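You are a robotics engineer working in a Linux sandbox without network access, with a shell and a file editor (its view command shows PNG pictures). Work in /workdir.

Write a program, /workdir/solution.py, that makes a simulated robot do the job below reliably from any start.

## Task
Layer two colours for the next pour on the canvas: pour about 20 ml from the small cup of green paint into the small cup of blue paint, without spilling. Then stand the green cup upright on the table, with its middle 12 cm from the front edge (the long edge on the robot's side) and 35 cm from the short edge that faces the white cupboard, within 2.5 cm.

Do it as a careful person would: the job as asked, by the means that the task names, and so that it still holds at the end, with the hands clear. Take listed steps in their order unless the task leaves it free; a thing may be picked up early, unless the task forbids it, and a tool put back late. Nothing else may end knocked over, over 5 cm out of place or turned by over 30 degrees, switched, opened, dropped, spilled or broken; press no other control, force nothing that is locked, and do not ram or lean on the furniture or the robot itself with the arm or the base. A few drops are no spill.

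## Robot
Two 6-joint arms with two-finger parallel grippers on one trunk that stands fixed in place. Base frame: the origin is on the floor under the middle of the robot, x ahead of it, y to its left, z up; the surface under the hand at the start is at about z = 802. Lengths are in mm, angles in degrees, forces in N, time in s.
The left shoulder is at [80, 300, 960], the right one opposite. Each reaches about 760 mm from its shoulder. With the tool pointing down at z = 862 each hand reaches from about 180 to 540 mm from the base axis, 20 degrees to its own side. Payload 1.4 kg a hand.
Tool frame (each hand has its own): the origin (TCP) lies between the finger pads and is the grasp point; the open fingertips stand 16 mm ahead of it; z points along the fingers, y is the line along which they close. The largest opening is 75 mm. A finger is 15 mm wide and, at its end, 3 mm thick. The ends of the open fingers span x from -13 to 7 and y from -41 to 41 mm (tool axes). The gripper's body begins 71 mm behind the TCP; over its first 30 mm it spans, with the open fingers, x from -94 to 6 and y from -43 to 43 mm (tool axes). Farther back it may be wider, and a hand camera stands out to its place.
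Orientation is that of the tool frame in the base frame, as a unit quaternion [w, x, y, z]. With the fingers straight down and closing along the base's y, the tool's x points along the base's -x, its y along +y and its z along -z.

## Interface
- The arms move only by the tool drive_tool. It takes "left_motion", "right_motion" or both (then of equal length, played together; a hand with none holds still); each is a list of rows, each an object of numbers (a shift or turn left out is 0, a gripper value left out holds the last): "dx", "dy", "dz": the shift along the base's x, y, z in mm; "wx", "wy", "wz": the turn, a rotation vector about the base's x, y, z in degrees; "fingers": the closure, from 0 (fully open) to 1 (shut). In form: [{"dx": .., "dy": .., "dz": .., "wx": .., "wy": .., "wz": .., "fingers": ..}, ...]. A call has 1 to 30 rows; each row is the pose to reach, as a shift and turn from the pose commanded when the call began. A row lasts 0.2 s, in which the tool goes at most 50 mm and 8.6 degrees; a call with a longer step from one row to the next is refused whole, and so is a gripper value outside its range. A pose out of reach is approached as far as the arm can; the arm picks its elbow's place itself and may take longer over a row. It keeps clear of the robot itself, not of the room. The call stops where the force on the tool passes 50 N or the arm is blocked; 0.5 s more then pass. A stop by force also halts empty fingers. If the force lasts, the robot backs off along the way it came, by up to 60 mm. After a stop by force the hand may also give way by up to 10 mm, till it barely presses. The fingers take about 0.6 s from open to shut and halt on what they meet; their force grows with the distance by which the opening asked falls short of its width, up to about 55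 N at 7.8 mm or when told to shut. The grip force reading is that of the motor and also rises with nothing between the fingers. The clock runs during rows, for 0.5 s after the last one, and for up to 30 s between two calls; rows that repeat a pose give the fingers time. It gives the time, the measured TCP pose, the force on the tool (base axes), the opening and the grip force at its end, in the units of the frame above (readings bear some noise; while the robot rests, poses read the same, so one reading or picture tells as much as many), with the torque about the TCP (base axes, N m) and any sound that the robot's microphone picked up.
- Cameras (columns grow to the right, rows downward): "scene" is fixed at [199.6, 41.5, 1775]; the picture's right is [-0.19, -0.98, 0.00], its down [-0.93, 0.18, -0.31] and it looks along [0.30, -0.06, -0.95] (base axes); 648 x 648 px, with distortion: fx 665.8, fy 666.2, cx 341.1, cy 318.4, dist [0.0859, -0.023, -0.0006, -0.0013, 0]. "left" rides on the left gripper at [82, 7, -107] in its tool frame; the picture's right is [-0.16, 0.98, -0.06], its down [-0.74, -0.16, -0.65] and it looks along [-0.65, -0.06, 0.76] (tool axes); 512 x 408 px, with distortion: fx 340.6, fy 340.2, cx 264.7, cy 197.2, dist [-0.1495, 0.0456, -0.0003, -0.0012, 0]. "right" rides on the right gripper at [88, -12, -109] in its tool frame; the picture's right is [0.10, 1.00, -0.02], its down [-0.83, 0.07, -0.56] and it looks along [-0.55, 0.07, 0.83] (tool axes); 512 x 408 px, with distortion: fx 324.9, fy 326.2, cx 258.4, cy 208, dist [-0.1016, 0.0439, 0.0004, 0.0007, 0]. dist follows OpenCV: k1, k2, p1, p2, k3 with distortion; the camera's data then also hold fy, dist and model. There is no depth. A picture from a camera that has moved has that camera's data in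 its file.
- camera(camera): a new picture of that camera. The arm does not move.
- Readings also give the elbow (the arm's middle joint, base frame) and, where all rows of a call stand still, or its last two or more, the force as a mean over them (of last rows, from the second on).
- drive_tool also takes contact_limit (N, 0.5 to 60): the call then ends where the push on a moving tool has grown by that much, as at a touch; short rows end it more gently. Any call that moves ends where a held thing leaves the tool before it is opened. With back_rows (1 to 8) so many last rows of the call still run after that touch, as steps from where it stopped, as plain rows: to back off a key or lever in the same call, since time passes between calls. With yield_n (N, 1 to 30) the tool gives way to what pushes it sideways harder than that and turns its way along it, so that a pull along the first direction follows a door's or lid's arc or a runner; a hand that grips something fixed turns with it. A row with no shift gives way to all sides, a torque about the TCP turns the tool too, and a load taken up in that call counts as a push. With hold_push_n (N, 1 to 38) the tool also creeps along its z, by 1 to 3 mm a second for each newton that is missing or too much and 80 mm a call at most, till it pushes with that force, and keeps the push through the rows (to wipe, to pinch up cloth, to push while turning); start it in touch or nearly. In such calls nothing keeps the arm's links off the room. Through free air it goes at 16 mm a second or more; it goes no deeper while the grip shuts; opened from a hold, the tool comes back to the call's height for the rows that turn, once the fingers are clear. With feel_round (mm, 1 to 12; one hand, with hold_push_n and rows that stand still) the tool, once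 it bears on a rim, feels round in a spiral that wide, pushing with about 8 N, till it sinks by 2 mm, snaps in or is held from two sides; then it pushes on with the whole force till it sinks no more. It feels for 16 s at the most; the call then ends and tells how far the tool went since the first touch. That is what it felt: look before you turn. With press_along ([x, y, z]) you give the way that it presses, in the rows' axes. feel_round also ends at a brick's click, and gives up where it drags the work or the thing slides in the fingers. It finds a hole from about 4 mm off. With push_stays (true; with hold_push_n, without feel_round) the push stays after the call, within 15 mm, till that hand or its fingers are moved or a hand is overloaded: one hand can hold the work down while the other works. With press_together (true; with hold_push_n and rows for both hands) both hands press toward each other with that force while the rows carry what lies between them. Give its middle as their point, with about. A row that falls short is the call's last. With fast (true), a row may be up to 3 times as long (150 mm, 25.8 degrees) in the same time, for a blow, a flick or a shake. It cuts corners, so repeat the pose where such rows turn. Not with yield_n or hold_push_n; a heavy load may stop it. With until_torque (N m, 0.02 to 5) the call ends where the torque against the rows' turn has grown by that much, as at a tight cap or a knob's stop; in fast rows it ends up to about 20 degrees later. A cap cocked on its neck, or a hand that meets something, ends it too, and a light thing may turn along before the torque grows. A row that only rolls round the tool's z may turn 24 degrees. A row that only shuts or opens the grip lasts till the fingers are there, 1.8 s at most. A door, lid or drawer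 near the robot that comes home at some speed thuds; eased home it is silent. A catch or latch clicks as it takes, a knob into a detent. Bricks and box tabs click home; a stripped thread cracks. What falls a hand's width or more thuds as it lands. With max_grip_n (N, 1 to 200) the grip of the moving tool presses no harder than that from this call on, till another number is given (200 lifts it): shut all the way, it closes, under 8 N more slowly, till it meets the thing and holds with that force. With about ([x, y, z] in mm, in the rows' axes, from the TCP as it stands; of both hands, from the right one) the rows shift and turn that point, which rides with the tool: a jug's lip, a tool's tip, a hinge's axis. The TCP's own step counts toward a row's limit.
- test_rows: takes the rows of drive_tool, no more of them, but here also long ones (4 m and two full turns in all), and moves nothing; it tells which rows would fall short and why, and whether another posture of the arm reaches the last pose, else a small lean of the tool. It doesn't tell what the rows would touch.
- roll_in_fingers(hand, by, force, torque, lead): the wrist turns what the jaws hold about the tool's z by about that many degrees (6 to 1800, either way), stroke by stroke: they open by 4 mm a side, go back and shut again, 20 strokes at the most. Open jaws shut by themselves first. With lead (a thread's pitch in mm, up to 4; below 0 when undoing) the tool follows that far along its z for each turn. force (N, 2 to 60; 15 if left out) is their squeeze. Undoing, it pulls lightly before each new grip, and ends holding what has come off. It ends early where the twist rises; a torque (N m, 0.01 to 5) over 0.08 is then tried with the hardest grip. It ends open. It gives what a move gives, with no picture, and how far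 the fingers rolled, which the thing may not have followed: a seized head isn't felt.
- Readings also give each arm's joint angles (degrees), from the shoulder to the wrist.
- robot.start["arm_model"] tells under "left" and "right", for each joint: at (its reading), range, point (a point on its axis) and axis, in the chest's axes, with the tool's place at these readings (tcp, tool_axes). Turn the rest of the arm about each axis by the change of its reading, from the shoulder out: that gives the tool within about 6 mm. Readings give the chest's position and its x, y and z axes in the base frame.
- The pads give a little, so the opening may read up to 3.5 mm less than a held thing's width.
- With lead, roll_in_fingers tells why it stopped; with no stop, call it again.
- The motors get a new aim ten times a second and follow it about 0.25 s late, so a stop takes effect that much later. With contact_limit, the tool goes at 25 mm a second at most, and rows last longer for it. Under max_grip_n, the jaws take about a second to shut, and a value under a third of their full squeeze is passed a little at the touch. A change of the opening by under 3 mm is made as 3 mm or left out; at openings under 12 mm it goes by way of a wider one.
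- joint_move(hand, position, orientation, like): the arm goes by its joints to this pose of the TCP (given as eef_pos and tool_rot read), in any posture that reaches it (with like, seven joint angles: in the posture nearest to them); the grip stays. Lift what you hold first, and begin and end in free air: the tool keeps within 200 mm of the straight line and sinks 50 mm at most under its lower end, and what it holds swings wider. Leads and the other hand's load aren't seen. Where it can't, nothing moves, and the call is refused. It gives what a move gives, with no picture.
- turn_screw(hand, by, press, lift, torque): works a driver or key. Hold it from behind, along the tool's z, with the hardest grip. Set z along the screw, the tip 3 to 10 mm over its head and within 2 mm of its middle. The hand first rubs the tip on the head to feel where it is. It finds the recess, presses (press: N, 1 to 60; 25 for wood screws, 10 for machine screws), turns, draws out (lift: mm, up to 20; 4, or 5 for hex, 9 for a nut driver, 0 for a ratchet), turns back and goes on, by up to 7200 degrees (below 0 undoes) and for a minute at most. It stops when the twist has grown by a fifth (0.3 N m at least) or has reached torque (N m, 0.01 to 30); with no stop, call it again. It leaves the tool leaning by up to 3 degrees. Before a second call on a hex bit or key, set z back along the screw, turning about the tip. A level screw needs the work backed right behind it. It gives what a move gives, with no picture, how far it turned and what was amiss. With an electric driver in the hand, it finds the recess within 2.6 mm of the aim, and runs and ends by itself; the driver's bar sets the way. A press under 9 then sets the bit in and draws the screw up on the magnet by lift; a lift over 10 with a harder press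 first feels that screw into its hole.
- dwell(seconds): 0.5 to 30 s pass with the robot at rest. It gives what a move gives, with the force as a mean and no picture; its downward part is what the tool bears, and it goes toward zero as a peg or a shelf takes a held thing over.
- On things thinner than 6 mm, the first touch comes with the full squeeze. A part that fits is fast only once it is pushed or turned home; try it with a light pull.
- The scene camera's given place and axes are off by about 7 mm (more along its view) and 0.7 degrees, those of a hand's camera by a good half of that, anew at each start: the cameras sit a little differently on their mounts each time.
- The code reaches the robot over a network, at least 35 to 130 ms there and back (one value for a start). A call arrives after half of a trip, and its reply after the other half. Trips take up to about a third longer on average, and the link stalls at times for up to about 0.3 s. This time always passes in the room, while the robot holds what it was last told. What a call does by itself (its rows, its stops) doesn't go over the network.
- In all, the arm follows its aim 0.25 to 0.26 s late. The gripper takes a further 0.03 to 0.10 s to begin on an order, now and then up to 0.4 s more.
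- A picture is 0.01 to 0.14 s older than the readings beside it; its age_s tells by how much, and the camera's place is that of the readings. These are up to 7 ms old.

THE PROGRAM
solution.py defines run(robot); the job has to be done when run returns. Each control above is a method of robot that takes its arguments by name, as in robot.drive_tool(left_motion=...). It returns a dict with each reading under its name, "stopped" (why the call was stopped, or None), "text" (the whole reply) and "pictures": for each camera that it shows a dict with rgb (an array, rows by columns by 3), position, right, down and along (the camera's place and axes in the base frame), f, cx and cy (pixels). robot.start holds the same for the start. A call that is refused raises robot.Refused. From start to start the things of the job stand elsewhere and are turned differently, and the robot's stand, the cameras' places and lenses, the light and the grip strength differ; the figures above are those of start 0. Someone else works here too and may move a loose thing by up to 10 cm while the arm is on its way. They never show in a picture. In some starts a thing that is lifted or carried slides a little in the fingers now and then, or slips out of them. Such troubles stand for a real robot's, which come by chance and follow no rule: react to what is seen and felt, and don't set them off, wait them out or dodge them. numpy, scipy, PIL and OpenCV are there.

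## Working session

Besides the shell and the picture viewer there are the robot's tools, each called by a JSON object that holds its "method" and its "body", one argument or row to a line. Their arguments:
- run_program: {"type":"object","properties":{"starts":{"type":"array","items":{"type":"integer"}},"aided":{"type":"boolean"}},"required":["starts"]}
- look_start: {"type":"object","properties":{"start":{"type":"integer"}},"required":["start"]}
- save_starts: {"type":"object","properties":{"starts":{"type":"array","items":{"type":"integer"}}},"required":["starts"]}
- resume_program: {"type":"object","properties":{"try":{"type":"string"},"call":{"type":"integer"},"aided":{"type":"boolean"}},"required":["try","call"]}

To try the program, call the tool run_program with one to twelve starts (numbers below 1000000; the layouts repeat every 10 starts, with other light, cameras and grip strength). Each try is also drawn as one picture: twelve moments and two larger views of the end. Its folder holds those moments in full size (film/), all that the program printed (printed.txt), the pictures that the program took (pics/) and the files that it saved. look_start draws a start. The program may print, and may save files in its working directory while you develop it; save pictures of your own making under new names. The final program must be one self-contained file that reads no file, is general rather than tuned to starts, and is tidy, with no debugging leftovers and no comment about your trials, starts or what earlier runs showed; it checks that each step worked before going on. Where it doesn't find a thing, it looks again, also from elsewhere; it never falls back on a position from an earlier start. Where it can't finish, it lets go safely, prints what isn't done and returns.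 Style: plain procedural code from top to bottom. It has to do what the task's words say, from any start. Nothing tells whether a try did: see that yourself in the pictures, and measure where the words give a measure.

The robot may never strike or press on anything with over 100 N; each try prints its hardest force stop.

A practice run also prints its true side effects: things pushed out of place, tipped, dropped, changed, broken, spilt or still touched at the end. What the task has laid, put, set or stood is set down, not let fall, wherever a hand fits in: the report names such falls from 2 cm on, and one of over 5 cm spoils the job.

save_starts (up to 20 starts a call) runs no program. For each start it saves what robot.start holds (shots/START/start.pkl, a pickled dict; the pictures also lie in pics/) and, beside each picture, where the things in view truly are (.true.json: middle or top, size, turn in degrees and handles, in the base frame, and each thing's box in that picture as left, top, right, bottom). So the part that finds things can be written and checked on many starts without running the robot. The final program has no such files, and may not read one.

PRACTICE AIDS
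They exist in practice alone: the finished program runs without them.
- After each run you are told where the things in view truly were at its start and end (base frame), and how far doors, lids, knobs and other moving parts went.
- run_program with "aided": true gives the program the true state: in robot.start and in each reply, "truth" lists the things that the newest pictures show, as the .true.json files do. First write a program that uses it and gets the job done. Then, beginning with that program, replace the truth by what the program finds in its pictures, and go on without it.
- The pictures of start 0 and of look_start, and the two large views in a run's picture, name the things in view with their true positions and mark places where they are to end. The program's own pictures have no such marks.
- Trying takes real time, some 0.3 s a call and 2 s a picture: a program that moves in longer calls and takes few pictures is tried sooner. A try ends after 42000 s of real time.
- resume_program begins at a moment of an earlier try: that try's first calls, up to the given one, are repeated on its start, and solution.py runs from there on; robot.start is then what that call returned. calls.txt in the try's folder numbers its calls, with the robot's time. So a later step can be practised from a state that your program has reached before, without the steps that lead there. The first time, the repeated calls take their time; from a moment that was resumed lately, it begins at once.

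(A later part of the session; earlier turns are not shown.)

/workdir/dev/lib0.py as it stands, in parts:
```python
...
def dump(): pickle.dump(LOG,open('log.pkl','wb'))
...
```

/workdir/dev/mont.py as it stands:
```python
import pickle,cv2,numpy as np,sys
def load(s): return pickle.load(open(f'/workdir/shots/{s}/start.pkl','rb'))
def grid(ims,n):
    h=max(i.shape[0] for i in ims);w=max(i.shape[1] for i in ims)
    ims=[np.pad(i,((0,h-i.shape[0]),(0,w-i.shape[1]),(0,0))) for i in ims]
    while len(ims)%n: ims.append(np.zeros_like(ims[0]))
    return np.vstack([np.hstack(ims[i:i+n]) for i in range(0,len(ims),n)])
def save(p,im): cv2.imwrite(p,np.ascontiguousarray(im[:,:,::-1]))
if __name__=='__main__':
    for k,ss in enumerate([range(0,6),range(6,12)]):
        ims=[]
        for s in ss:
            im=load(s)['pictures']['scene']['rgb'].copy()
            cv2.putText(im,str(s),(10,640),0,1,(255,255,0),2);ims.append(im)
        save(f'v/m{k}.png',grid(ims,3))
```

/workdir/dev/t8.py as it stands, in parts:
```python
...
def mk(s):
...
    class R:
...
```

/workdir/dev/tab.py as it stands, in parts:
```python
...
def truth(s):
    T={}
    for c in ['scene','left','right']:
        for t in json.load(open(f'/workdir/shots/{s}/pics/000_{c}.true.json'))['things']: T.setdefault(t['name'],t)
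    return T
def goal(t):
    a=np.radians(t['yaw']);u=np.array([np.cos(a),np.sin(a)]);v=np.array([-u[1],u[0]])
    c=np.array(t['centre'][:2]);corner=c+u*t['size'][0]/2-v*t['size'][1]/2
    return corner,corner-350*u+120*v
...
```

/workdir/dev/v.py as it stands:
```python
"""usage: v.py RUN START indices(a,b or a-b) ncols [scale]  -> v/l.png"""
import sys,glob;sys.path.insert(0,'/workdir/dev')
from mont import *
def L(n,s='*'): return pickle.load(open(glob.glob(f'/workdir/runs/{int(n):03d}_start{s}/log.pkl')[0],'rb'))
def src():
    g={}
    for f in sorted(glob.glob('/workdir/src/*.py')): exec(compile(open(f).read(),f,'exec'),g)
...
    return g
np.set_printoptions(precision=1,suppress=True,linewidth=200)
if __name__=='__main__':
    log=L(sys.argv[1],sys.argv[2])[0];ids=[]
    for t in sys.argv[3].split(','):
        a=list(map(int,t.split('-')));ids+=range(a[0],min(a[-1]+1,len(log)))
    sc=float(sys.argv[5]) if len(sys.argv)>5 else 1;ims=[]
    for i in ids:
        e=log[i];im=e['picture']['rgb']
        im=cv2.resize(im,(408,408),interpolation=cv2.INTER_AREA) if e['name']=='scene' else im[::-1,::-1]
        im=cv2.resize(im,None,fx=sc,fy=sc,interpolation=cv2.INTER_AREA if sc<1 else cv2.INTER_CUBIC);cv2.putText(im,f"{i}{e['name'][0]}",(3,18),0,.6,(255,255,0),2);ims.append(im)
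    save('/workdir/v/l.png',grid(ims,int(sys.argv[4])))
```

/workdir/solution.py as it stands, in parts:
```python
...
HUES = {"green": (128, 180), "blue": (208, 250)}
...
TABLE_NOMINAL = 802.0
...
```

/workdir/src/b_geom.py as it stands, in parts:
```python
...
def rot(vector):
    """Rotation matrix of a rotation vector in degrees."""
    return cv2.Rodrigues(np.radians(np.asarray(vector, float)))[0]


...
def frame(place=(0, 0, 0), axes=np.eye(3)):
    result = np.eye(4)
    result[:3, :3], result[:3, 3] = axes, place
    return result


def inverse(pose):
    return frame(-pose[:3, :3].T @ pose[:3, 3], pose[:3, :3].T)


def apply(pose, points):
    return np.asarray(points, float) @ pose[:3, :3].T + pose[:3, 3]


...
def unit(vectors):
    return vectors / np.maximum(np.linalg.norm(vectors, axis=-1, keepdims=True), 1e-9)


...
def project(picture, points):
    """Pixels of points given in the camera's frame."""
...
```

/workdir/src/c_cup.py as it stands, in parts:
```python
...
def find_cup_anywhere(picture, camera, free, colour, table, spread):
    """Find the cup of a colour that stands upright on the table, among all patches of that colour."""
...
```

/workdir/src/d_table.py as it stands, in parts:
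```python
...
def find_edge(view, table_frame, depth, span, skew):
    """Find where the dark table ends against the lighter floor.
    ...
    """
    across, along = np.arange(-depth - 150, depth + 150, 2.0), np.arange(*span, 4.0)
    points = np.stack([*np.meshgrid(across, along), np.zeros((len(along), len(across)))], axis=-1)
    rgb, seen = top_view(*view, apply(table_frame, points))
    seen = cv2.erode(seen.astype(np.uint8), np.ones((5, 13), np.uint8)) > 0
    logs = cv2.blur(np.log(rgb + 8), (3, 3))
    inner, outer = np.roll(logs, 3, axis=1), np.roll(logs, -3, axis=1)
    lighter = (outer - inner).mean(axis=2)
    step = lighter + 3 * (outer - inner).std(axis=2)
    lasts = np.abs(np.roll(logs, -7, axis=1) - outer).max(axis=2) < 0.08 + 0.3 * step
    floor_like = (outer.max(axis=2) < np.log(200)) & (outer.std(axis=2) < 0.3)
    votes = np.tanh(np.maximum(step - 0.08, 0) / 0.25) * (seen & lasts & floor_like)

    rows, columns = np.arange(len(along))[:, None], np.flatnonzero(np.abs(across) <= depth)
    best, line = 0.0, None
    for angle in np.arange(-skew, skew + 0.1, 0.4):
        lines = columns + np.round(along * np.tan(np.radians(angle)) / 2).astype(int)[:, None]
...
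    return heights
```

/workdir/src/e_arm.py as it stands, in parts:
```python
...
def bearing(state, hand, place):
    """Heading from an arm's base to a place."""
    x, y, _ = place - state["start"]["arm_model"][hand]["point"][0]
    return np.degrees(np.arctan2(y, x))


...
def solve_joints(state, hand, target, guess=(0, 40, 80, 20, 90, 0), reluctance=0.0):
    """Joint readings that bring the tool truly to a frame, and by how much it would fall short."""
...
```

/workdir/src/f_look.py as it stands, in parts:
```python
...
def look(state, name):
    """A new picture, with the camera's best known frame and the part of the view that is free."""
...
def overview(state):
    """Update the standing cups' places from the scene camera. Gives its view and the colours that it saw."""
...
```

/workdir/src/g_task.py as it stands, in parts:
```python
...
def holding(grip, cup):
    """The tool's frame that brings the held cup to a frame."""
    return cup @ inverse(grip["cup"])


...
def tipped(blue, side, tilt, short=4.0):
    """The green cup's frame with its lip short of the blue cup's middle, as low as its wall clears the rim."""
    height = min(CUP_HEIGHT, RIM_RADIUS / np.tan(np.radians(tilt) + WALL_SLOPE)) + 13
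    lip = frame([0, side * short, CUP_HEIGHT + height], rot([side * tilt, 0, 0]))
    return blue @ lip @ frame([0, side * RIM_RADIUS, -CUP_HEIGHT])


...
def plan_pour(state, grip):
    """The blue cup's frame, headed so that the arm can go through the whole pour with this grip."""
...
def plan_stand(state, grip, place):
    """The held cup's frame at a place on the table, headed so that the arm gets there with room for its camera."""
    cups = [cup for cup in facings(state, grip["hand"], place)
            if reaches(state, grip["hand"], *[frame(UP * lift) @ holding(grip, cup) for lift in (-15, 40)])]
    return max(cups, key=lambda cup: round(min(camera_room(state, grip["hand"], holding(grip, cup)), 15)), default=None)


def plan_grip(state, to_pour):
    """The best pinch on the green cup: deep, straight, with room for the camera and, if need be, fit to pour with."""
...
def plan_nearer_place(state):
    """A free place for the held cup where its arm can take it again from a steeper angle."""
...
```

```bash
    return frame(start[:3, 3] + share * shift, rot(share * turn) @ start[:3, :3])


def unit(vectors):''')
s=s.replace('''def sample(image''','''def meet_plane(camera, directions, height):
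    """Where viewing directions, given in a camera's frame, meet a level plane."""
    directions = unit(directions) @ camera[:3, :3].T
    return camera[:3, 3] + directions * (height - camera[2, 3]) / np.minimum(directions[:, 2:], -0.05)


def sample(image''')
open(p,'w').write(s)
p='/workdir/src/c_cup.py';s=open(p).read()
a=s.index('def on_plane');b=s.index('def find_cup_anywhere')
s=s[:a]+s[b:]
s=s.replace('on_plane(picture, camera, middle, table','meet_plane(camera, rays(picture, middle), table')
s=s.replace('''def cup_silhouette(''','''def foot_of(cup):
    """Where a standing cup's foot is, reckoned from its upper part, which a picture fixes best."""
    return apply(cup, UP * 0.7 * CUP_HEIGHT) - UP * 0.7 * CUP_HEIGHT


def cup_silhouette(''',1)
s=s.replace('''    if usable.mean() < 0.4:
        return None''','''    if usable.mean() < 0.4:
        return []''').replace("return heights[rows[row]] if scores.max() > 1.1 else None","return [heights[rows[row]]] if scores.max() > 1.1 else []").replace("> 16].max())","> 16].max(), level=1)")
open(p,'w').write(s)
p='/workdir/src/d_table.py';s=open(p).read()
s+='''

def height_map(view, table, cups):
    """A cautious guess at how high things stand on the dark table: pale ones low, coloured ones as high as a cup."""
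    points = MAP_POINTS + UP * table
    picture, camera, free = view
    for foot in cups:
        cup = cv2.dilate(cup_silhouette(picture, inverse(camera) @ frame(foot)), np.ones((7, 7), np.uint8))
        free = free * (1 - cup)
    rgb, seen = top_view(picture, camera, free, points)
    rgb = cv2.blur(rgb, (3, 3)) + 4
    bare = rgb[seen & (rgb.mean(axis=2) <= np.percentile(rgb[seen].mean(axis=1), 50))].mean(axis=0)
    rgb *= bare.mean() / bare
    light, spread = rgb.max(axis=2), np.ptp(rgb, axis=2)
    mat = rgb[..., 1] > 1.1 * rgb[..., 0]
    pale = (light > 0.6 * np.percentile(light[seen], 97)) & ~mat
    coloured = (spread > 0.5 * light) & (light > 1.3 * bare.mean())
    heights = np.where(points[..., 0] < np.max(PLATFORM, axis=0)[0], 60.0, 0.0)
    for things, height in ((pale, 22.0), (coloured, CUP_HEIGHT)):
        solid = cv2.morphologyEx((things & seen).astype(np.uint8), cv2.MORPH_OPEN, np.ones((4, 4), np.uint8))
        heights = np.maximum(heights, height * solid)
    return heights
'''
open(p,'w').write(s)
p='/workdir/dev/v.py';s=open(p).read().replace("g['note']=lambda *a:None","g['note']=lambda *a,**k:None;g['LOG']=[];g['tr']=lambda *a:None");open(p,'w').write(s)
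E
cat > dev/t8.py <<'E'
import sys,time;sys.path.insert(0,'dev')
from v import *;from tab import truth,goal
G=src();globals().update(G)
def mk(s):
    st=load(s);state={"start":st,"now":st,"table":802.,"cups":{},"levels":[],"grip":None,"errors":{h:np.zeros(9) for h in SIDES},"mounts":{}}
    for h in SIDES: state['mounts'][h]=inverse(true_tool(state,h))@camera_frame(st['pictures'][h])
    class R:
        def camera(self,camera): return st
    state['robot']=R();return state
if __name__=='__main__':
  ims=[]
  for s in range(40):
    state=mk(s);T=truth(s);view,seen=overview(state)
    H=height_map(view,802,list(state['cups'].values()))
    e=find_edge(view,frame([310,0,802],rot([0,0,180])),150,(-400,400),14)
    u=unit(e[1]-e[0])[:2];vv=np.array([-u[1],u[0]]);corner,gl=goal(T['painting table']);a=np.radians(T['painting table']['yaw']);U=np.array([np.cos(a),np.sin(a)]);V=np.array([-U[1],U[0]])
    print(s,len(seen),'%.1f %.1f %.0f'%(np.degrees(np.arctan2(u[1],u[0])-a),(state['cups']['blue'][:2]-e[0,:2])@vv-(T['blue paint cup']['centre'][:2]-corner)@V,np.linalg.norm(e[1]-e[0])),end=' | ')
    rgb,sn=top_view(*view,MAP_POINTS+UP*802);rgb[~sn]=rgb[~sn]*.5+[0,0,70];rgb=cv2.resize(rgb,None,fx=1.4,fy=1.4).astype(np.uint8);Hh=cv2.resize(H,None,fx=1.4,fy=1.4,interpolation=0)
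    rgb[cv2.Canny((Hh>10).astype(np.uint8)*255,1,1)>0]=(0,255,255);rgb[cv2.Canny((Hh>40).astype(np.uint8)*255,1,1)>0]=(255,0,255);ims.append(rgb.transpose(1,0,2)[::-1,::-1])
  save('v/l.png',grid(ims[:12]+ims[28:40],6))
E
python3 dev/t8.py
```

```text
0 2 -0.3 1.9 622 | 1 2 -0.0 1.9 545 | 2 2 0.6 -4.5 577 | 3 2 0.6 1.2 563 | 4 2 -0.3 0.9 565 | 5 2 -0.2 -1.3 579 | 6 2 -0.0 0.9 357 | 7 2 0.1 -3.3 562 | 8 2 -0.1 0.5 551 | 9 2 -0.3 -1.1 556 | 10 2 -0.5 0.1 592 | 11 2 -0.0 0.2 566 | 12 2 0.3 -3.6 465 | 13 2 -1.1 0.9 564 | 14 2 0.3 -3.6 485 | 15 2 0.3 4.2 552 | 16 2 -0.6 3.4 540 | 17 2 0.1 -1.7 566 | 18 2 0.8 -1.3 617 | 19 2 0.7 -0.2 384 | 20 2 3.1 16.7 358 | 21 2 0.2 -1.1 554 | 22 2 0.0 -2.5 550 | 23 2 -0.5 -1.3 575 | 24 2 0.0 -0.4 515 | 25 2 -0.3 2.0 563 | 26 2 0.1 0.3 595 | 27 2 -0.0 -1.1 597 | 28 2 0.5 0.1 535 | 29 2 0.2 -2.7 582 | 30 2 -0.5 3.5 608 | 31 2 -0.3 -1.5 453 | 32 2 -0.3 0.1 580 | 33 2 -0.1 2.1 578 | 34 2 0.8 -1.3 308 | 35 2 0.1 -0.3 559 | 36 2 0.2 4.2 558 | 37 2 0.6 -3.0 556 | 38 2 0.5 0.4 570 | 39 2 -0.5 -0.6 612 | 
```

View /workdir/v/l.png

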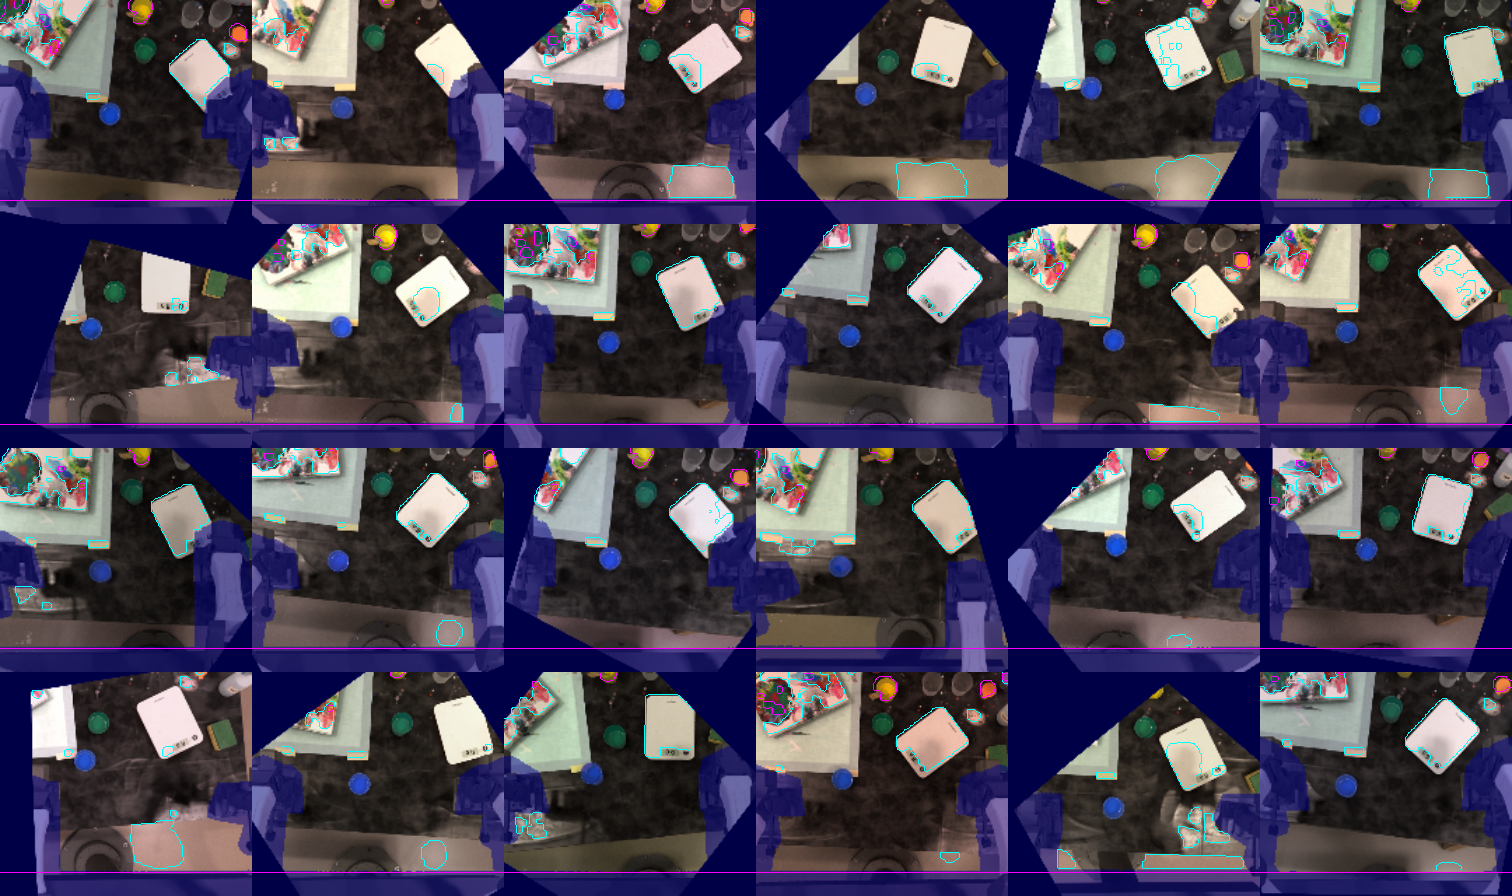

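```bash
cd /workdir && ls src && python3 - <<'E'
p='/workdir/src/d_table.py';s=open(p).read()
s=s.replace('''    mat = rgb[..., 1] > 1.1 * rgb[..., 0]
    pale = (light > 0.6 * np.percentile(light[seen], 97)) & ~mat
''','''    pale = light > 0.7 * np.percentile(light[seen], 98)
''')
open(p,'w').write(s)
import sys;sys.path.insert(0,'dev')
from t8 import *
ims=[]
for s in (20,34):
    state=mk(s);view,seen=overview(state);p,C,fr=view
    e=find_edge(view,frame([310,0,802],rot([0,0,180])),150,(-400,400),14)
    im=np.clip(p['rgb']*1.5,0,255).astype(np.uint8);im[cv2.Canny((fr*255).astype(np.uint8),1,1)>0]=(0,255,255)
    for q in project(p,apply(inverse(C),np.linspace(e[0],e[1],12))): cv2.circle(im,tuple(map(int,q)),2,(255,0,0),-1)
    ims.append(im)
save('v/l.png',grid(ims,2))
E
```

```text
a_head.py
b_geom.py
c_cup.py
d_table.py
e_arm.py
f_look.py
g_task.py
```

View /workdir/v/l.png

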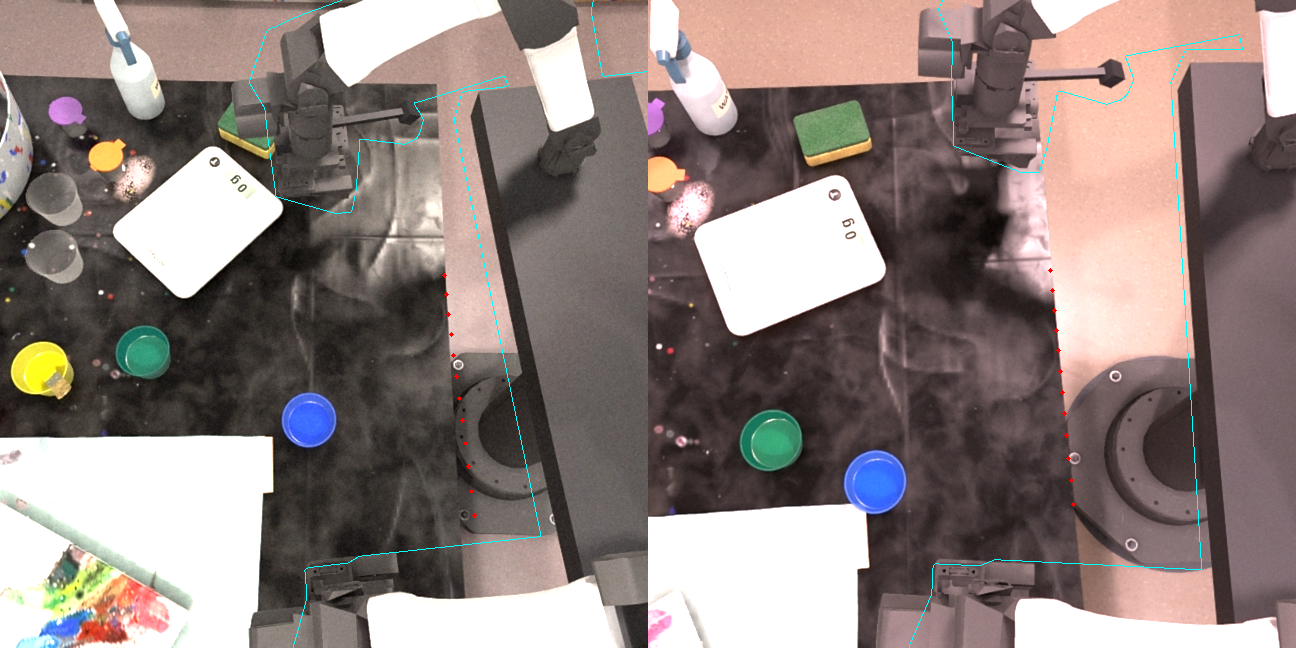

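{"method": "save_starts", "body": {
  "starts": [40,41,42,43,44,45,46,47,48,49,50,51,52,53,54,55,56,57,58,59]
}}

```text
shots/40: start.pkl, pics/000_scene.true.json, pics/000_right.true.json, pics/000_left.true.json
shots/41: start.pkl, pics/000_scene.true.json, pics/000_right.true.json, pics/000_left.true.json
shots/42: start.pkl, pics/000_scene.true.json, pics/000_right.true.json, pics/000_left.true.json
shots/43: start.pkl, pics/000_scene.true.json, pics/000_right.true.json, pics/000_left.true.json
shots/44: start.pkl, pics/000_scene.true.json, pics/000_right.true.json, pics/000_left.true.json
shots/45: start.pkl, pics/000_scene.true.json, pics/000_right.true.json, pics/000_left.true.json
shots/46: start.pkl, pics/000_scene.true.json, pics/000_right.true.json, pics/000_left.true.json
shots/47: start.pkl, pics/000_scene.true.json, pics/000_right.true.json, pics/000_left.true.json
shots/48: start.pkl, pics/000_scene.true.json, pics/000_right.true.json, pics/000_left.true.json
shots/49: start.pkl, pics/000_scene.true.json, pics/000_right.true.json, pics/000_left.true.json
shots/50: start.pkl, pics/000_scene.true.json, pics/000_right.true.json, pics/000_left.true.json
shots/51: start.pkl, pics/000_scene.true.json, pics/000_right.true.json, pics/000_left.true.json
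shots/52: start.pkl, pics/000_scene.true.json, pics/000_right.true.json, pics/000_left.true.json
shots/53: start.pkl, pics/000_scene.true.json, pics/000_right.true.json, pics/000_left.true.json
shots/54: start.pkl, pics/000_scene.true.json, pics/000_right.true.json, pics/000_left.true.json
shots/55: start.pkl, pics/000_scene.true.json, pics/000_right.true.json, pics/000_left.true.json
shots/56: start.pkl, pics/000_scene.true.json, pics/000_right.true.json, pics/000_left.true.json
shots/57: start.pkl, pics/000_scene.true.json, pics/000_right.true.json, pics/000_left.true.json
shots/58: start.pkl, pics/000_scene.true.json, pics/000_right.true.json, pics/000_left.true.json
shots/59: start.pkl, pics/000_scene.true.json, pics/000_right.true.json, pics/000_left.true.json
```

{"method": "save_starts", "body": {
  "starts": [60,61,62,63,64,65,66,67,68,69,70,71,72,73,74,75,76,77,78,79]
}}

```text
shots/60: start.pkl, pics/000_scene.true.json, pics/000_right.true.json, pics/000_left.true.json
shots/61: start.pkl, pics/000_scene.true.json, pics/000_right.true.json, pics/000_left.true.json
shots/62: start.pkl, pics/000_scene.true.json, pics/000_right.true.json, pics/000_left.true.json
shots/63: start.pkl, pics/000_scene.true.json, pics/000_right.true.json, pics/000_left.true.json
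shots/64: start.pkl, pics/000_scene.true.json, pics/000_right.true.json, pics/000_left.true.json
shots/65: start.pkl, pics/000_scene.true.json, pics/000_right.true.json, pics/000_left.true.json
shots/66: start.pkl, pics/000_scene.true.json, pics/000_right.true.json, pics/000_left.true.json
shots/67: start.pkl, pics/000_scene.true.json, pics/000_right.true.json, pics/000_left.true.json
shots/68: start.pkl, pics/000_scene.true.json, pics/000_right.true.json, pics/000_left.true.json
shots/69: start.pkl, pics/000_scene.true.json, pics/000_right.true.json, pics/000_left.true.json
shots/70: start.pkl, pics/000_scene.true.json, pics/000_right.true.json, pics/000_left.true.json
shots/71: start.pkl, pics/000_scene.true.json, pics/000_right.true.json, pics/000_left.true.json
shots/72: start.pkl, pics/000_scene.true.json, pics/000_right.true.json, pics/000_left.true.json
shots/73: start.pkl, pics/000_scene.true.json, pics/000_right.true.json, pics/000_left.true.json
shots/74: start.pkl, pics/000_scene.true.json, pics/000_right.true.json, pics/000_left.true.json
shots/75: start.pkl, pics/000_scene.true.json, pics/000_right.true.json, pics/000_left.true.json
shots/76: start.pkl, pics/000_scene.true.json, pics/000_right.true.json, pics/000_left.true.json
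shots/77: start.pkl, pics/000_scene.true.json, pics/000_right.true.json, pics/000_left.true.json
shots/78: start.pkl, pics/000_scene.true.json, pics/000_right.true.json, pics/000_left.true.json
shots/79: start.pkl, pics/000_scene.true.json, pics/000_right.true.json, pics/000_left.true.json
```

{"method": "save_starts", "body": {
  "starts": [80,81,82,83,84,85,86,87,88,89,90,91,92,93,94,95,96,97,98,99]
}}

```text
shots/80: start.pkl, pics/000_scene.true.json, pics/000_right.true.json, pics/000_left.true.json
shots/81: start.pkl, pics/000_scene.true.json, pics/000_right.true.json, pics/000_left.true.json
shots/82: start.pkl, pics/000_scene.true.json, pics/000_right.true.json, pics/000_left.true.json
shots/83: start.pkl, pics/000_scene.true.json, pics/000_right.true.json, pics/000_left.true.json
shots/84: start.pkl, pics/000_scene.true.json, pics/000_right.true.json, pics/000_left.true.json
shots/85: start.pkl, pics/000_scene.true.json, pics/000_right.true.json, pics/000_left.true.json
shots/86: start.pkl, pics/000_scene.true.json, pics/000_right.true.json, pics/000_left.true.json
shots/87: start.pkl, pics/000_scene.true.json, pics/000_right.true.json, pics/000_left.true.json
shots/88: start.pkl, pics/000_scene.true.json, pics/000_right.true.json, pics/000_left.true.json
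shots/89: start.pkl, pics/000_scene.true.json, pics/000_right.true.json, pics/000_left.true.json
shots/90: start.pkl, pics/000_scene.true.json, pics/000_right.true.json, pics/000_left.true.json
shots/91: start.pkl, pics/000_scene.true.json, pics/000_right.true.json, pics/000_left.true.json
shots/92: start.pkl, pics/000_scene.true.json, pics/000_right.true.json, pics/000_left.true.json
shots/93: start.pkl, pics/000_scene.true.json, pics/000_right.true.json, pics/000_left.true.json
shots/94: start.pkl, pics/000_scene.true.json, pics/000_right.true.json, pics/000_left.true.json
shots/95: start.pkl, pics/000_scene.true.json, pics/000_right.true.json, pics/000_left.true.json
shots/96: start.pkl, pics/000_scene.true.json, pics/000_right.true.json, pics/000_left.true.json
shots/97: start.pkl, pics/000_scene.true.json, pics/000_right.true.json, pics/000_left.true.json
shots/98: start.pkl, pics/000_scene.true.json, pics/000_right.true.json, pics/000_left.true.json
shots/99: start.pkl, pics/000_scene.true.json, pics/000_right.true.json, pics/000_left.true.json
```

```bash
cd /workdir && python3 - <<'E'
p='/workdir/src/d_table.py';s=open(p).read()
s=s.replace("step = lighter + 3 * (outer - inner).std(axis=2)","step = np.maximum(lighter, -0.5 * lighter) + 3 * (outer - inner).std(axis=2)  # glare can outshine the floor")
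open(p,'w').write(s)
E
cat > dev/t9.py <<'E'
from t8 import *
R=[]
for s in range(100):
    state=mk(s);T=truth(s);p,C,fr=view=look(state,'scene')
    fits = [find_cup_anywhere(*view, colour, TABLE_NOMINAL, (12, 0.3)) for colour in HUES]
    hs=[apply(C, 1.01 * fit["cup"][:3, 3])[2] for fit in fits if fit];z=state['table']=np.mean([802,*hs,*hs])
    view,seen=overview(state)
    if len(seen)<2: print(s,'MISS',seen);continue
    e=find_edge(view,frame([310,0,z],rot([0,0,180])),150,(-400,400),14)
    if e is None: print(s,'no edge');continue
    u=unit(e[1]-e[0])[:2];vv=np.array([-u[1],u[0]]);corner,gl=goal(T['painting table']);a=np.radians(T['painting table']['yaw']);U=np.array([np.cos(a),np.sin(a)]);V=np.array([-U[1],U[0]])
    Q={c:np.array(T[c+' paint cup']['centre'][:2]) for c in HUES};P={c:state['cups'][c][:2] for c in HUES}
    r=[np.degrees(np.arctan2(u[1],u[0])-a),(P['blue']-e[0,:2])@vv-(Q['blue']-corner)@V,(P['green']-e[0,:2])@vv-(Q['green']-corner)@V,np.linalg.norm(P['green']-P['blue']-Q['green']+Q['blue']),z-T['painting table']['foot_top_z'][1]];R.append(r)
    if abs(r[0])>1.2 or abs(r[1])>5 or r[3]>7: print(s,np.array(r),np.linalg.norm(e[1]-e[0]))
R=np.array(R);print(R.mean(0),R.std(0),np.abs(R).max(0))
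E
PYTHONPATH=dev python3 dev/t9.py
```

```text
Traceback (most recent call last):
  File "/workdir/dev/t9.py", line 1, in <module>
    from t8 import *
  File "/workdir/dev/t8.py", line 2, in <module>
    from v import *;from tab import truth,goal
    ^^^^^^^^^^^^^^^
  File "/workdir/dev/v.py", line 3, in <module>
    from mont import *
  File "/workdir/dev/mont.py", line 1, in <module>
    import pickle,cv2,numpy as np,sys
ModuleNotFoundError: No module named 'cv2'
```

```bash
cd /workdir && python3 dev/t9.py; cat > dev/t10.py <<'E'
from t8 import *
for s in range(10):
    state=mk(s);T=truth(s);view,seen=overview(state);state['heights']=height_map(view,802,list(state['cups'].values()))
    z=state['table']=T['painting table']['foot_top_z'][1];state['cups']={c:np.r_[T[c+' paint cup']['centre'][:2],z] for c in HUES};gl=np.r_[goal(T['painting table'])[1],z]
    hd=lambda F,h:round(np.degrees(np.arctan2(F[1,0],F[0,0]))-bearing(state,h,F[:3,3]))
    G['note']=lambda *a,**k:print('  ',*[round(x,1) if isinstance(x,float) else x for x in a]);print(s);t0=time.time()
    g=plan_grip(state,True)
    if g['depth']<POURING_DEPTH:
        state['grip']=g;q=plan_nearer_place(state);print('   nearer',state['cups']['green'],q,hd(plan_stand(state,g,q),g['hand']));state['cups']['green']=q;g=plan_grip(state,True)
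    h=g['hand'];b=plan_pour(state,g);c=plan_stand(state,g,gl)
    print('   pour',hd(b,h),solve_joints(state,h,holding(g,tipped(b,g['side'],62)))[0],'stand',c is not None and (hd(c,h),solve_joints(state,h,holding(g,c))[0]),round(time.time()-t0,1))
E
python3 dev/t10.py
```

```text
68 [-1.4 -2.5 -4.   7.4 -3.7] 598.6892992197336
[-0.1 -0.2 -0.6  1.9  1.9] [0.5 1.7 2.3 1.1 5.9] [ 1.4  4.3  7.1  7.4 14.8]
0
   plan ('right', -1, 16) cost 1.7 room 35.6 [17.1 73.2 29.4 27.8 89.4 10.4]
   pour 0 [ 50.3  35.8  94.4  -9.6 130.3 -40.1] stand (0, array([ 10.5,  -0.5, 150.1, -17.4,  75.1,  -2.3])) 0.7
     overview -1 {'blue': array([498.8, 112. , 802. ]), 'green': array([741.7,   3.4, 802. ])}
1
   plan ('left', 1, 9) cost 11.4 room 11.3 [ 25.2  74.5  33.5  14.4 116.5  25.2]
   nearer [742.  23. 799.] [607.8 -52.  799. ] 0
   plan ('left', -1, 17) cost 0.0 room 46.2 [38.4 66.6 40.9 27.8 99.8 -1.8]
   pour 0 [  9.2  22.  114.6 -10.4  45.2  35.3] stand (0, array([ 57.2,  46.3,  79.4,   9.7, 100.4,  -1.3])) 2.4
     overview -1 {'blue': array([535.5,  51.2, 802. ]), 'green': array([703.4, -68.2, 802. ])}
2
   plan ('right', -1, 16) cost 1.7 room 37.2 [16.6 71.6 33.9 25.  89.4 10.4]
   pour 0 [ 46.1  43.8  81.9  -5.4 129.7 -40.6] stand (0, array([  2.1,   5.5, 145.5, -19. ,  75.9,  -1.5])) 0.7
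     overview -1 {'blue': array([544.8,  59.4, 802. ]), 'green': array([658.2, -16.1, 802. ])}
3
   plan ('right', -1, 17) cost 0.0 room 47.1 [20.1 65.3 43.7 26.3 80.2  1.8]
   pour 0 [ 46.5  46.1  75.6   2.9 132.5 -37.6] stand (0, array([  9.5,  13.8, 131.7,  -9.7,  77.2,  -1.2])) 0.5
     overview -1 {'blue': array([566.4, 147.2, 802. ]), 'green': array([693.6,  99.1, 802. ])}
4
   plan ('left', 1, 17) cost 3.0 room 45.4 [ 19.8  70.1  32.5  39.  116.8  41.3]
   pour 0 [ 27.2  33.2  97.2  -5.1 133.6 -36.6] stand (0, array([37.5, 42.4, 86. ,  7. , 79.5,  1.1])) 0.7
     overview -1 {'blue': array([477.2,  51.5, 802. ]), 'green': array([680. , -92.6, 802. ])}
5
   plan ('right', -1, 17) cost 0.7 room 48.8 [13.9 68.9 35.2 30.4 88.5 10.1]
   pour 0 [ 49.3  37.2  89.3  -1.5 133.1 -37.1] stand (0, array([  0.7,   6.7, 138.4,  -9.1,  76.4,  -2.1])) 0.5
     overview -1 {'blue': array([521.8, 124.3, 802. ]), 'green': array([647.2,  44.9, 802. ])}
6
   plan ('left', -1, 17) cost 0.7 room 48.6 [ 31.   69.6  33.1  34.6 107.7   6.7]
   pour 0 [ 10.2  26.  107.   -7.3  45.7  35.9] stand (0, array([ 55.5,  44.6,  80.8,  10. , 100.4,  -1.2])) 0.5
     overview -1 {'blue': array([518.4, 116.6, 802. ]), 'green': array([707.9, -20.7, 802. ])}
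7
   plan ('right', 1, 11) cost 6.0 room 34.0 [28.9 77.  25.9 22.1 99.  -3.8]
   nearer [713. -13. 796.] [585.1  -3.7 796. ] 0
   plan ('left', -1, 17) cost 0.0 room 46.2 [ 36.2  52.4  68.8  14.1 100.2  -1.5]
   pour 0 [  9.2  26.8 108.3  -9.4  45.7  36. ] stand (0, array([ 61.6,  43.8,  84.6,   7. , 100.5,  -1.1])) 1.9
     overview -1 {'blue': array([461.4,  71.7, 802. ]), 'green': array([737.6, -40.5, 802. ])}
8
   plan ('right', -1, 15) cost 2.7 room 30.0 [18.5 75.6 28.3 22.7 90.4 10.6]
   pour 0 [ 53.8  30.3 107.  -20.6 127.7 -42.5] stand (0, array([  5.4,  -0.4, 155.4, -26.8,  74.5,  -1.6])) 0.8
     overview -1 {'blue': array([488.6, 110.3, 802. ]), 'green': array([755.3, -43.1, 802. ])}
9
   plan ('right', -1, 9) cost 8.7 room 15.6 [19.3 73.3 34.6 10.8 92.5 10.8]
   nearer [745. -25. 809.] [613.  -13.3 809. ] 0
   plan ('left', -1, 17) cost 0.0 room 53.3 [35.3 60.  51.4 23.9 99.9 -1.7]
   pour 0 [ 10.1  18.1 117.3  -9.   44.8  34.9] stand (0, array([ 58.2,  48.3,  73.2,  13.8, 100.3,  -1.4])) 2.1
```

```bash
cd /workdir && cat > dev/dbg.py <<'E'


import pickle
np.set_printoptions(precision=1, suppress=True, linewidth=200)
LOG = []; MOVES = []; KEEP = {}
def note(*a, level=0, state=None):
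    if state: KEEP["state"] = state
    open("out.txt", "a").write(f"{level}|" + " ".join(f"{x:.2f}" if isinstance(x, (float, np.floating)) else str(x) for x in a if x is not None) + "\n")
_look = look
def look(state, name):
    r = _look(state, name)
    import sys
    p = dict(r[0]); p["rgb"] = cv2.imencode(".png", p["rgb"])[1]
    LOG.append(dict(name=name, by=sys._getframe(1).f_code.co_name, picture=p, camera=r[1], free=cv2.imencode(".png", r[2].astype(np.uint8))[1], now={k: v for k, v in state["now"].items() if k != "pictures"},
                    mounts=dict(state["mounts"]), errors=dict(state["errors"]), cups=dict(state.get("cups", {})), grip=state["grip"] and dict(state["grip"]), table=state["table"], front=state.get("front")))
    return r
_drive = drive
def drive(state, hand, rows, **o):
    try: _drive(state, hand, rows, **o)
    finally:
        MOVES.append((hand, rows, o, {k: v for k, v in state["now"].items() if k not in ("pictures", "text")}))
        for k in state["now"]:
            if "sound" in k or "hear" in k: note("SOUND", state["now"]["t"], state["now"][k])
def tr(state, n="green paint cup"):
    t = [x for x in state["now"].get("truth", []) if x["name"] == n]
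    return ("TRUE", t[0]["centre"], t[0].get("tilt"), t[0].get("foot_top_z")) if t else None
_run = run
def run(robot):
    try: _run(robot)
    finally:
        note("END", KEEP["state"]["now"]["t"], len(LOG), len(MOVES))
        pickle.dump((LOG, {k: v for k, v in robot.start.items() if k != "pictures"}, MOVES, {k: v for k, v in KEEP["state"].items() if k not in ("robot", "start", "now")}), open("log.pkl", "wb"))
E
python3 - <<'E'
p='/workdir/dev/v.py';s=open(p).read()
s=s.replace('''def L(n,s='*'): return pickle.load(open(glob.glob(f'/workdir/runs/{int(n):03d}_start{s}/log.pkl')[0],'rb'))''','''def L(n,s='*'):
    r=pickle.load(open(glob.glob(f'/workdir/runs/{int(n):03d}_start{s}/log.pkl')[0],'rb'))
    for e in r[0]:
        if e['picture']['rgb'].ndim<3: e['picture']['rgb']=cv2.imdecode(e['picture']['rgb'],-1);e['free']=cv2.imdecode(e['free'],-1).astype(np.float32)
    return r''')
open(p,'w').write(s)
E
cat > dev/b.sh <<'E'
cd /workdir && cat src/[a-z]_*.py dev/dbg.py > solution.py && python3 -m py_compile solution.py
E
sh dev/b.sh; df -h /workdir | tail -1
```

```text
/dev/vda        252G  2.3G   79G   3% /
```

{"method": "run_program", "body": {
  "starts": [0,9],
  "aided": true
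}}

```text
start 0: the program ran to its end; ended at 178 s after 105 calls; force stops 0; side effects: none; picture: runs/011_start0/film.png
truly, at the start (base frame, mm): green paint cup middle [702.0, -57.0, 828.0], turned -149.0 degrees; blue paint cup middle [481.0, 63.0, 828.0], turned -93.0 degrees; painting table middle [803.0, 292.0, 402.0], turned -96.0 degrees; sponge middle [528.0, -430.0, 818.0]; scale tare button middle [592.0, -370.0, 821.0], slid to -0.0 (shut 0.0, open 2.0); scale middle [622.0, -273.0, 811.0], turned -49.0 degrees; spray bottle trigger middle [687.0, -465.0, 969.0], turned to -0.0 degrees (shut 0.0, open 20.0); water spray bottle middle [697.0, -492.0, 907.0], turned -69.0 degrees; orange pot lid middle [754.0, -381.0, 844.0], turned to -0.0 degrees (shut 0.0, open 130.0); orange-lidded pot middle [755.0, -380.0, 822.0], turned -47.0 degrees; clear mixing cup middle [831.0, -316.0, 828.0], turned -99.0 degrees; clear mixing cup middle [828.0, -219.0, 828.0], turned -98.0 degrees
truly, at the end (base frame, mm): green paint cup middle [376.0, -159.0, 828.0], turned -144.0 degrees; blue paint cup middle [481.0, 63.0, 828.0], turned -93.0 degrees; painting table middle [803.0, 292.0, 402.0], turned -96.0 degrees; sponge middle [528.0, -430.0, 818.0]; scale tare button middle [592.0, -370.0, 821.0], slid to -0.0 (shut 0.0, open 2.0); scale middle [622.0, -273.0, 811.0], turned -49.0 degrees; spray bottle trigger middle [687.0, -465.0, 969.0], turned to -0.0 degrees (shut 0.0, open 20.0); water spray bottle middle [697.0, -492.0, 907.0], turned -69.0 degrees
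truly, parts that move: scale tare button slides from 0 (shut) to 2 (open) mm: -0 at the start, -0 to -0 on the way, -0 at the end; spray bottle trigger turns from 0 (shut) to 20 (open) degrees: -0 at the start, -0 to -0 on the way, -0 at the end; orange pot lid turns from 0 (shut) to 130 (open) degrees: -0 at the start, -0 to -0 on the way, -0 at the end; purple pot lid turns from 0 (shut) to 130 (open) degrees: -0 at the start, -0 to -0 on the way, -0 at the end
Poured about 20 ml.
The green cup stands 8 mm from its place.

start 9: the program ran to its end; ended at 435 s after 249 calls; force stops 0; side effects: none; picture: runs/011_start9/film.png
truly, at the start (base frame, mm): green paint cup middle [745.0, -25.0, 835.0], turned -104.0 degrees; blue paint cup middle [480.0, 125.0, 835.0], turned 128.0 degrees; painting table middle [864.0, 282.0, 409.0], turned -97.0 degrees; scale tare button middle [563.0, -186.0, 828.0], slid to -0.0 (shut 0.0, open 2.0); sponge middle [579.0, -433.0, 825.0]; scale middle [664.0, -204.0, 818.0], turned -132.0 degrees; water spray bottle middle [721.0, -476.0, 914.0], turned -67.0 degrees; orange-lidded pot middle [826.0, -403.0, 829.0], turned -126.0 degrees
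truly, at the end (base frame, mm): green paint cup middle [649.0, -9.0, 835.0], turned -157.0 degrees; blue paint cup middle [480.0, 125.0, 835.0], turned 128.0 degrees; painting table middle [864.0, 282.0, 409.0], turned -97.0 degrees; scale middle [664.0, -204.0, 818.0], turned -132.0 degrees; yellow-tipped stir stick middle [891.0, -52.0, 858.0], turned 129.0 degrees; yellow paint cup middle [907.0, -71.0, 835.0], turned -99.0 degrees; clear mixing cup middle [874.0, -223.0, 835.0], turned -95.0 degrees; red-tipped stir stick middle [990.0, 4.0, 856.0], turned 115.0 degrees; red paint cup middle [1000.0, -17.0, 835.0], turned -91.0 degrees; clear mixing cup middle [892.0, -316.0, 835.0], turned -101.0 degrees; black-tipped stir stick middle [1001.0, -174.0, 854.0], turned -109.0 degrees; black paint cup middle [1008.0, -154.0, 835.0], turned -97.0 degrees; sponge middle [579.0, -433.0, 825.0]; orange-lidded pot middle [826.0, -403.0, 829.0], turned -126.0 degrees; wet canvas middle [933.0, 289.0, 826.0], turned -87.0 degrees; water spray bottle middle [721.0, -476.0, 914.0], turned -67.0 degrees
truly, parts that move: scale tare button slides from 0 (shut) to 2 (open) mm: -0 at the start, -0 to -0 on the way, -0 at the end; spray bottle trigger turns from 0 (shut) to 20 (open) degrees: -0 at the start, -0 to -0 on the way, -0 at the end; orange pot lid turns from 0 (shut) to 130 (open) degrees: -0 at the start, -0 to -0 on the way, -0 at the end
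Setback: the blue cup is not where it was.
Setback: the blue cup is not where it was.
Setback: the blue cup is not where it was.
Setback: the blue cup is not where it was.
Not done.
```

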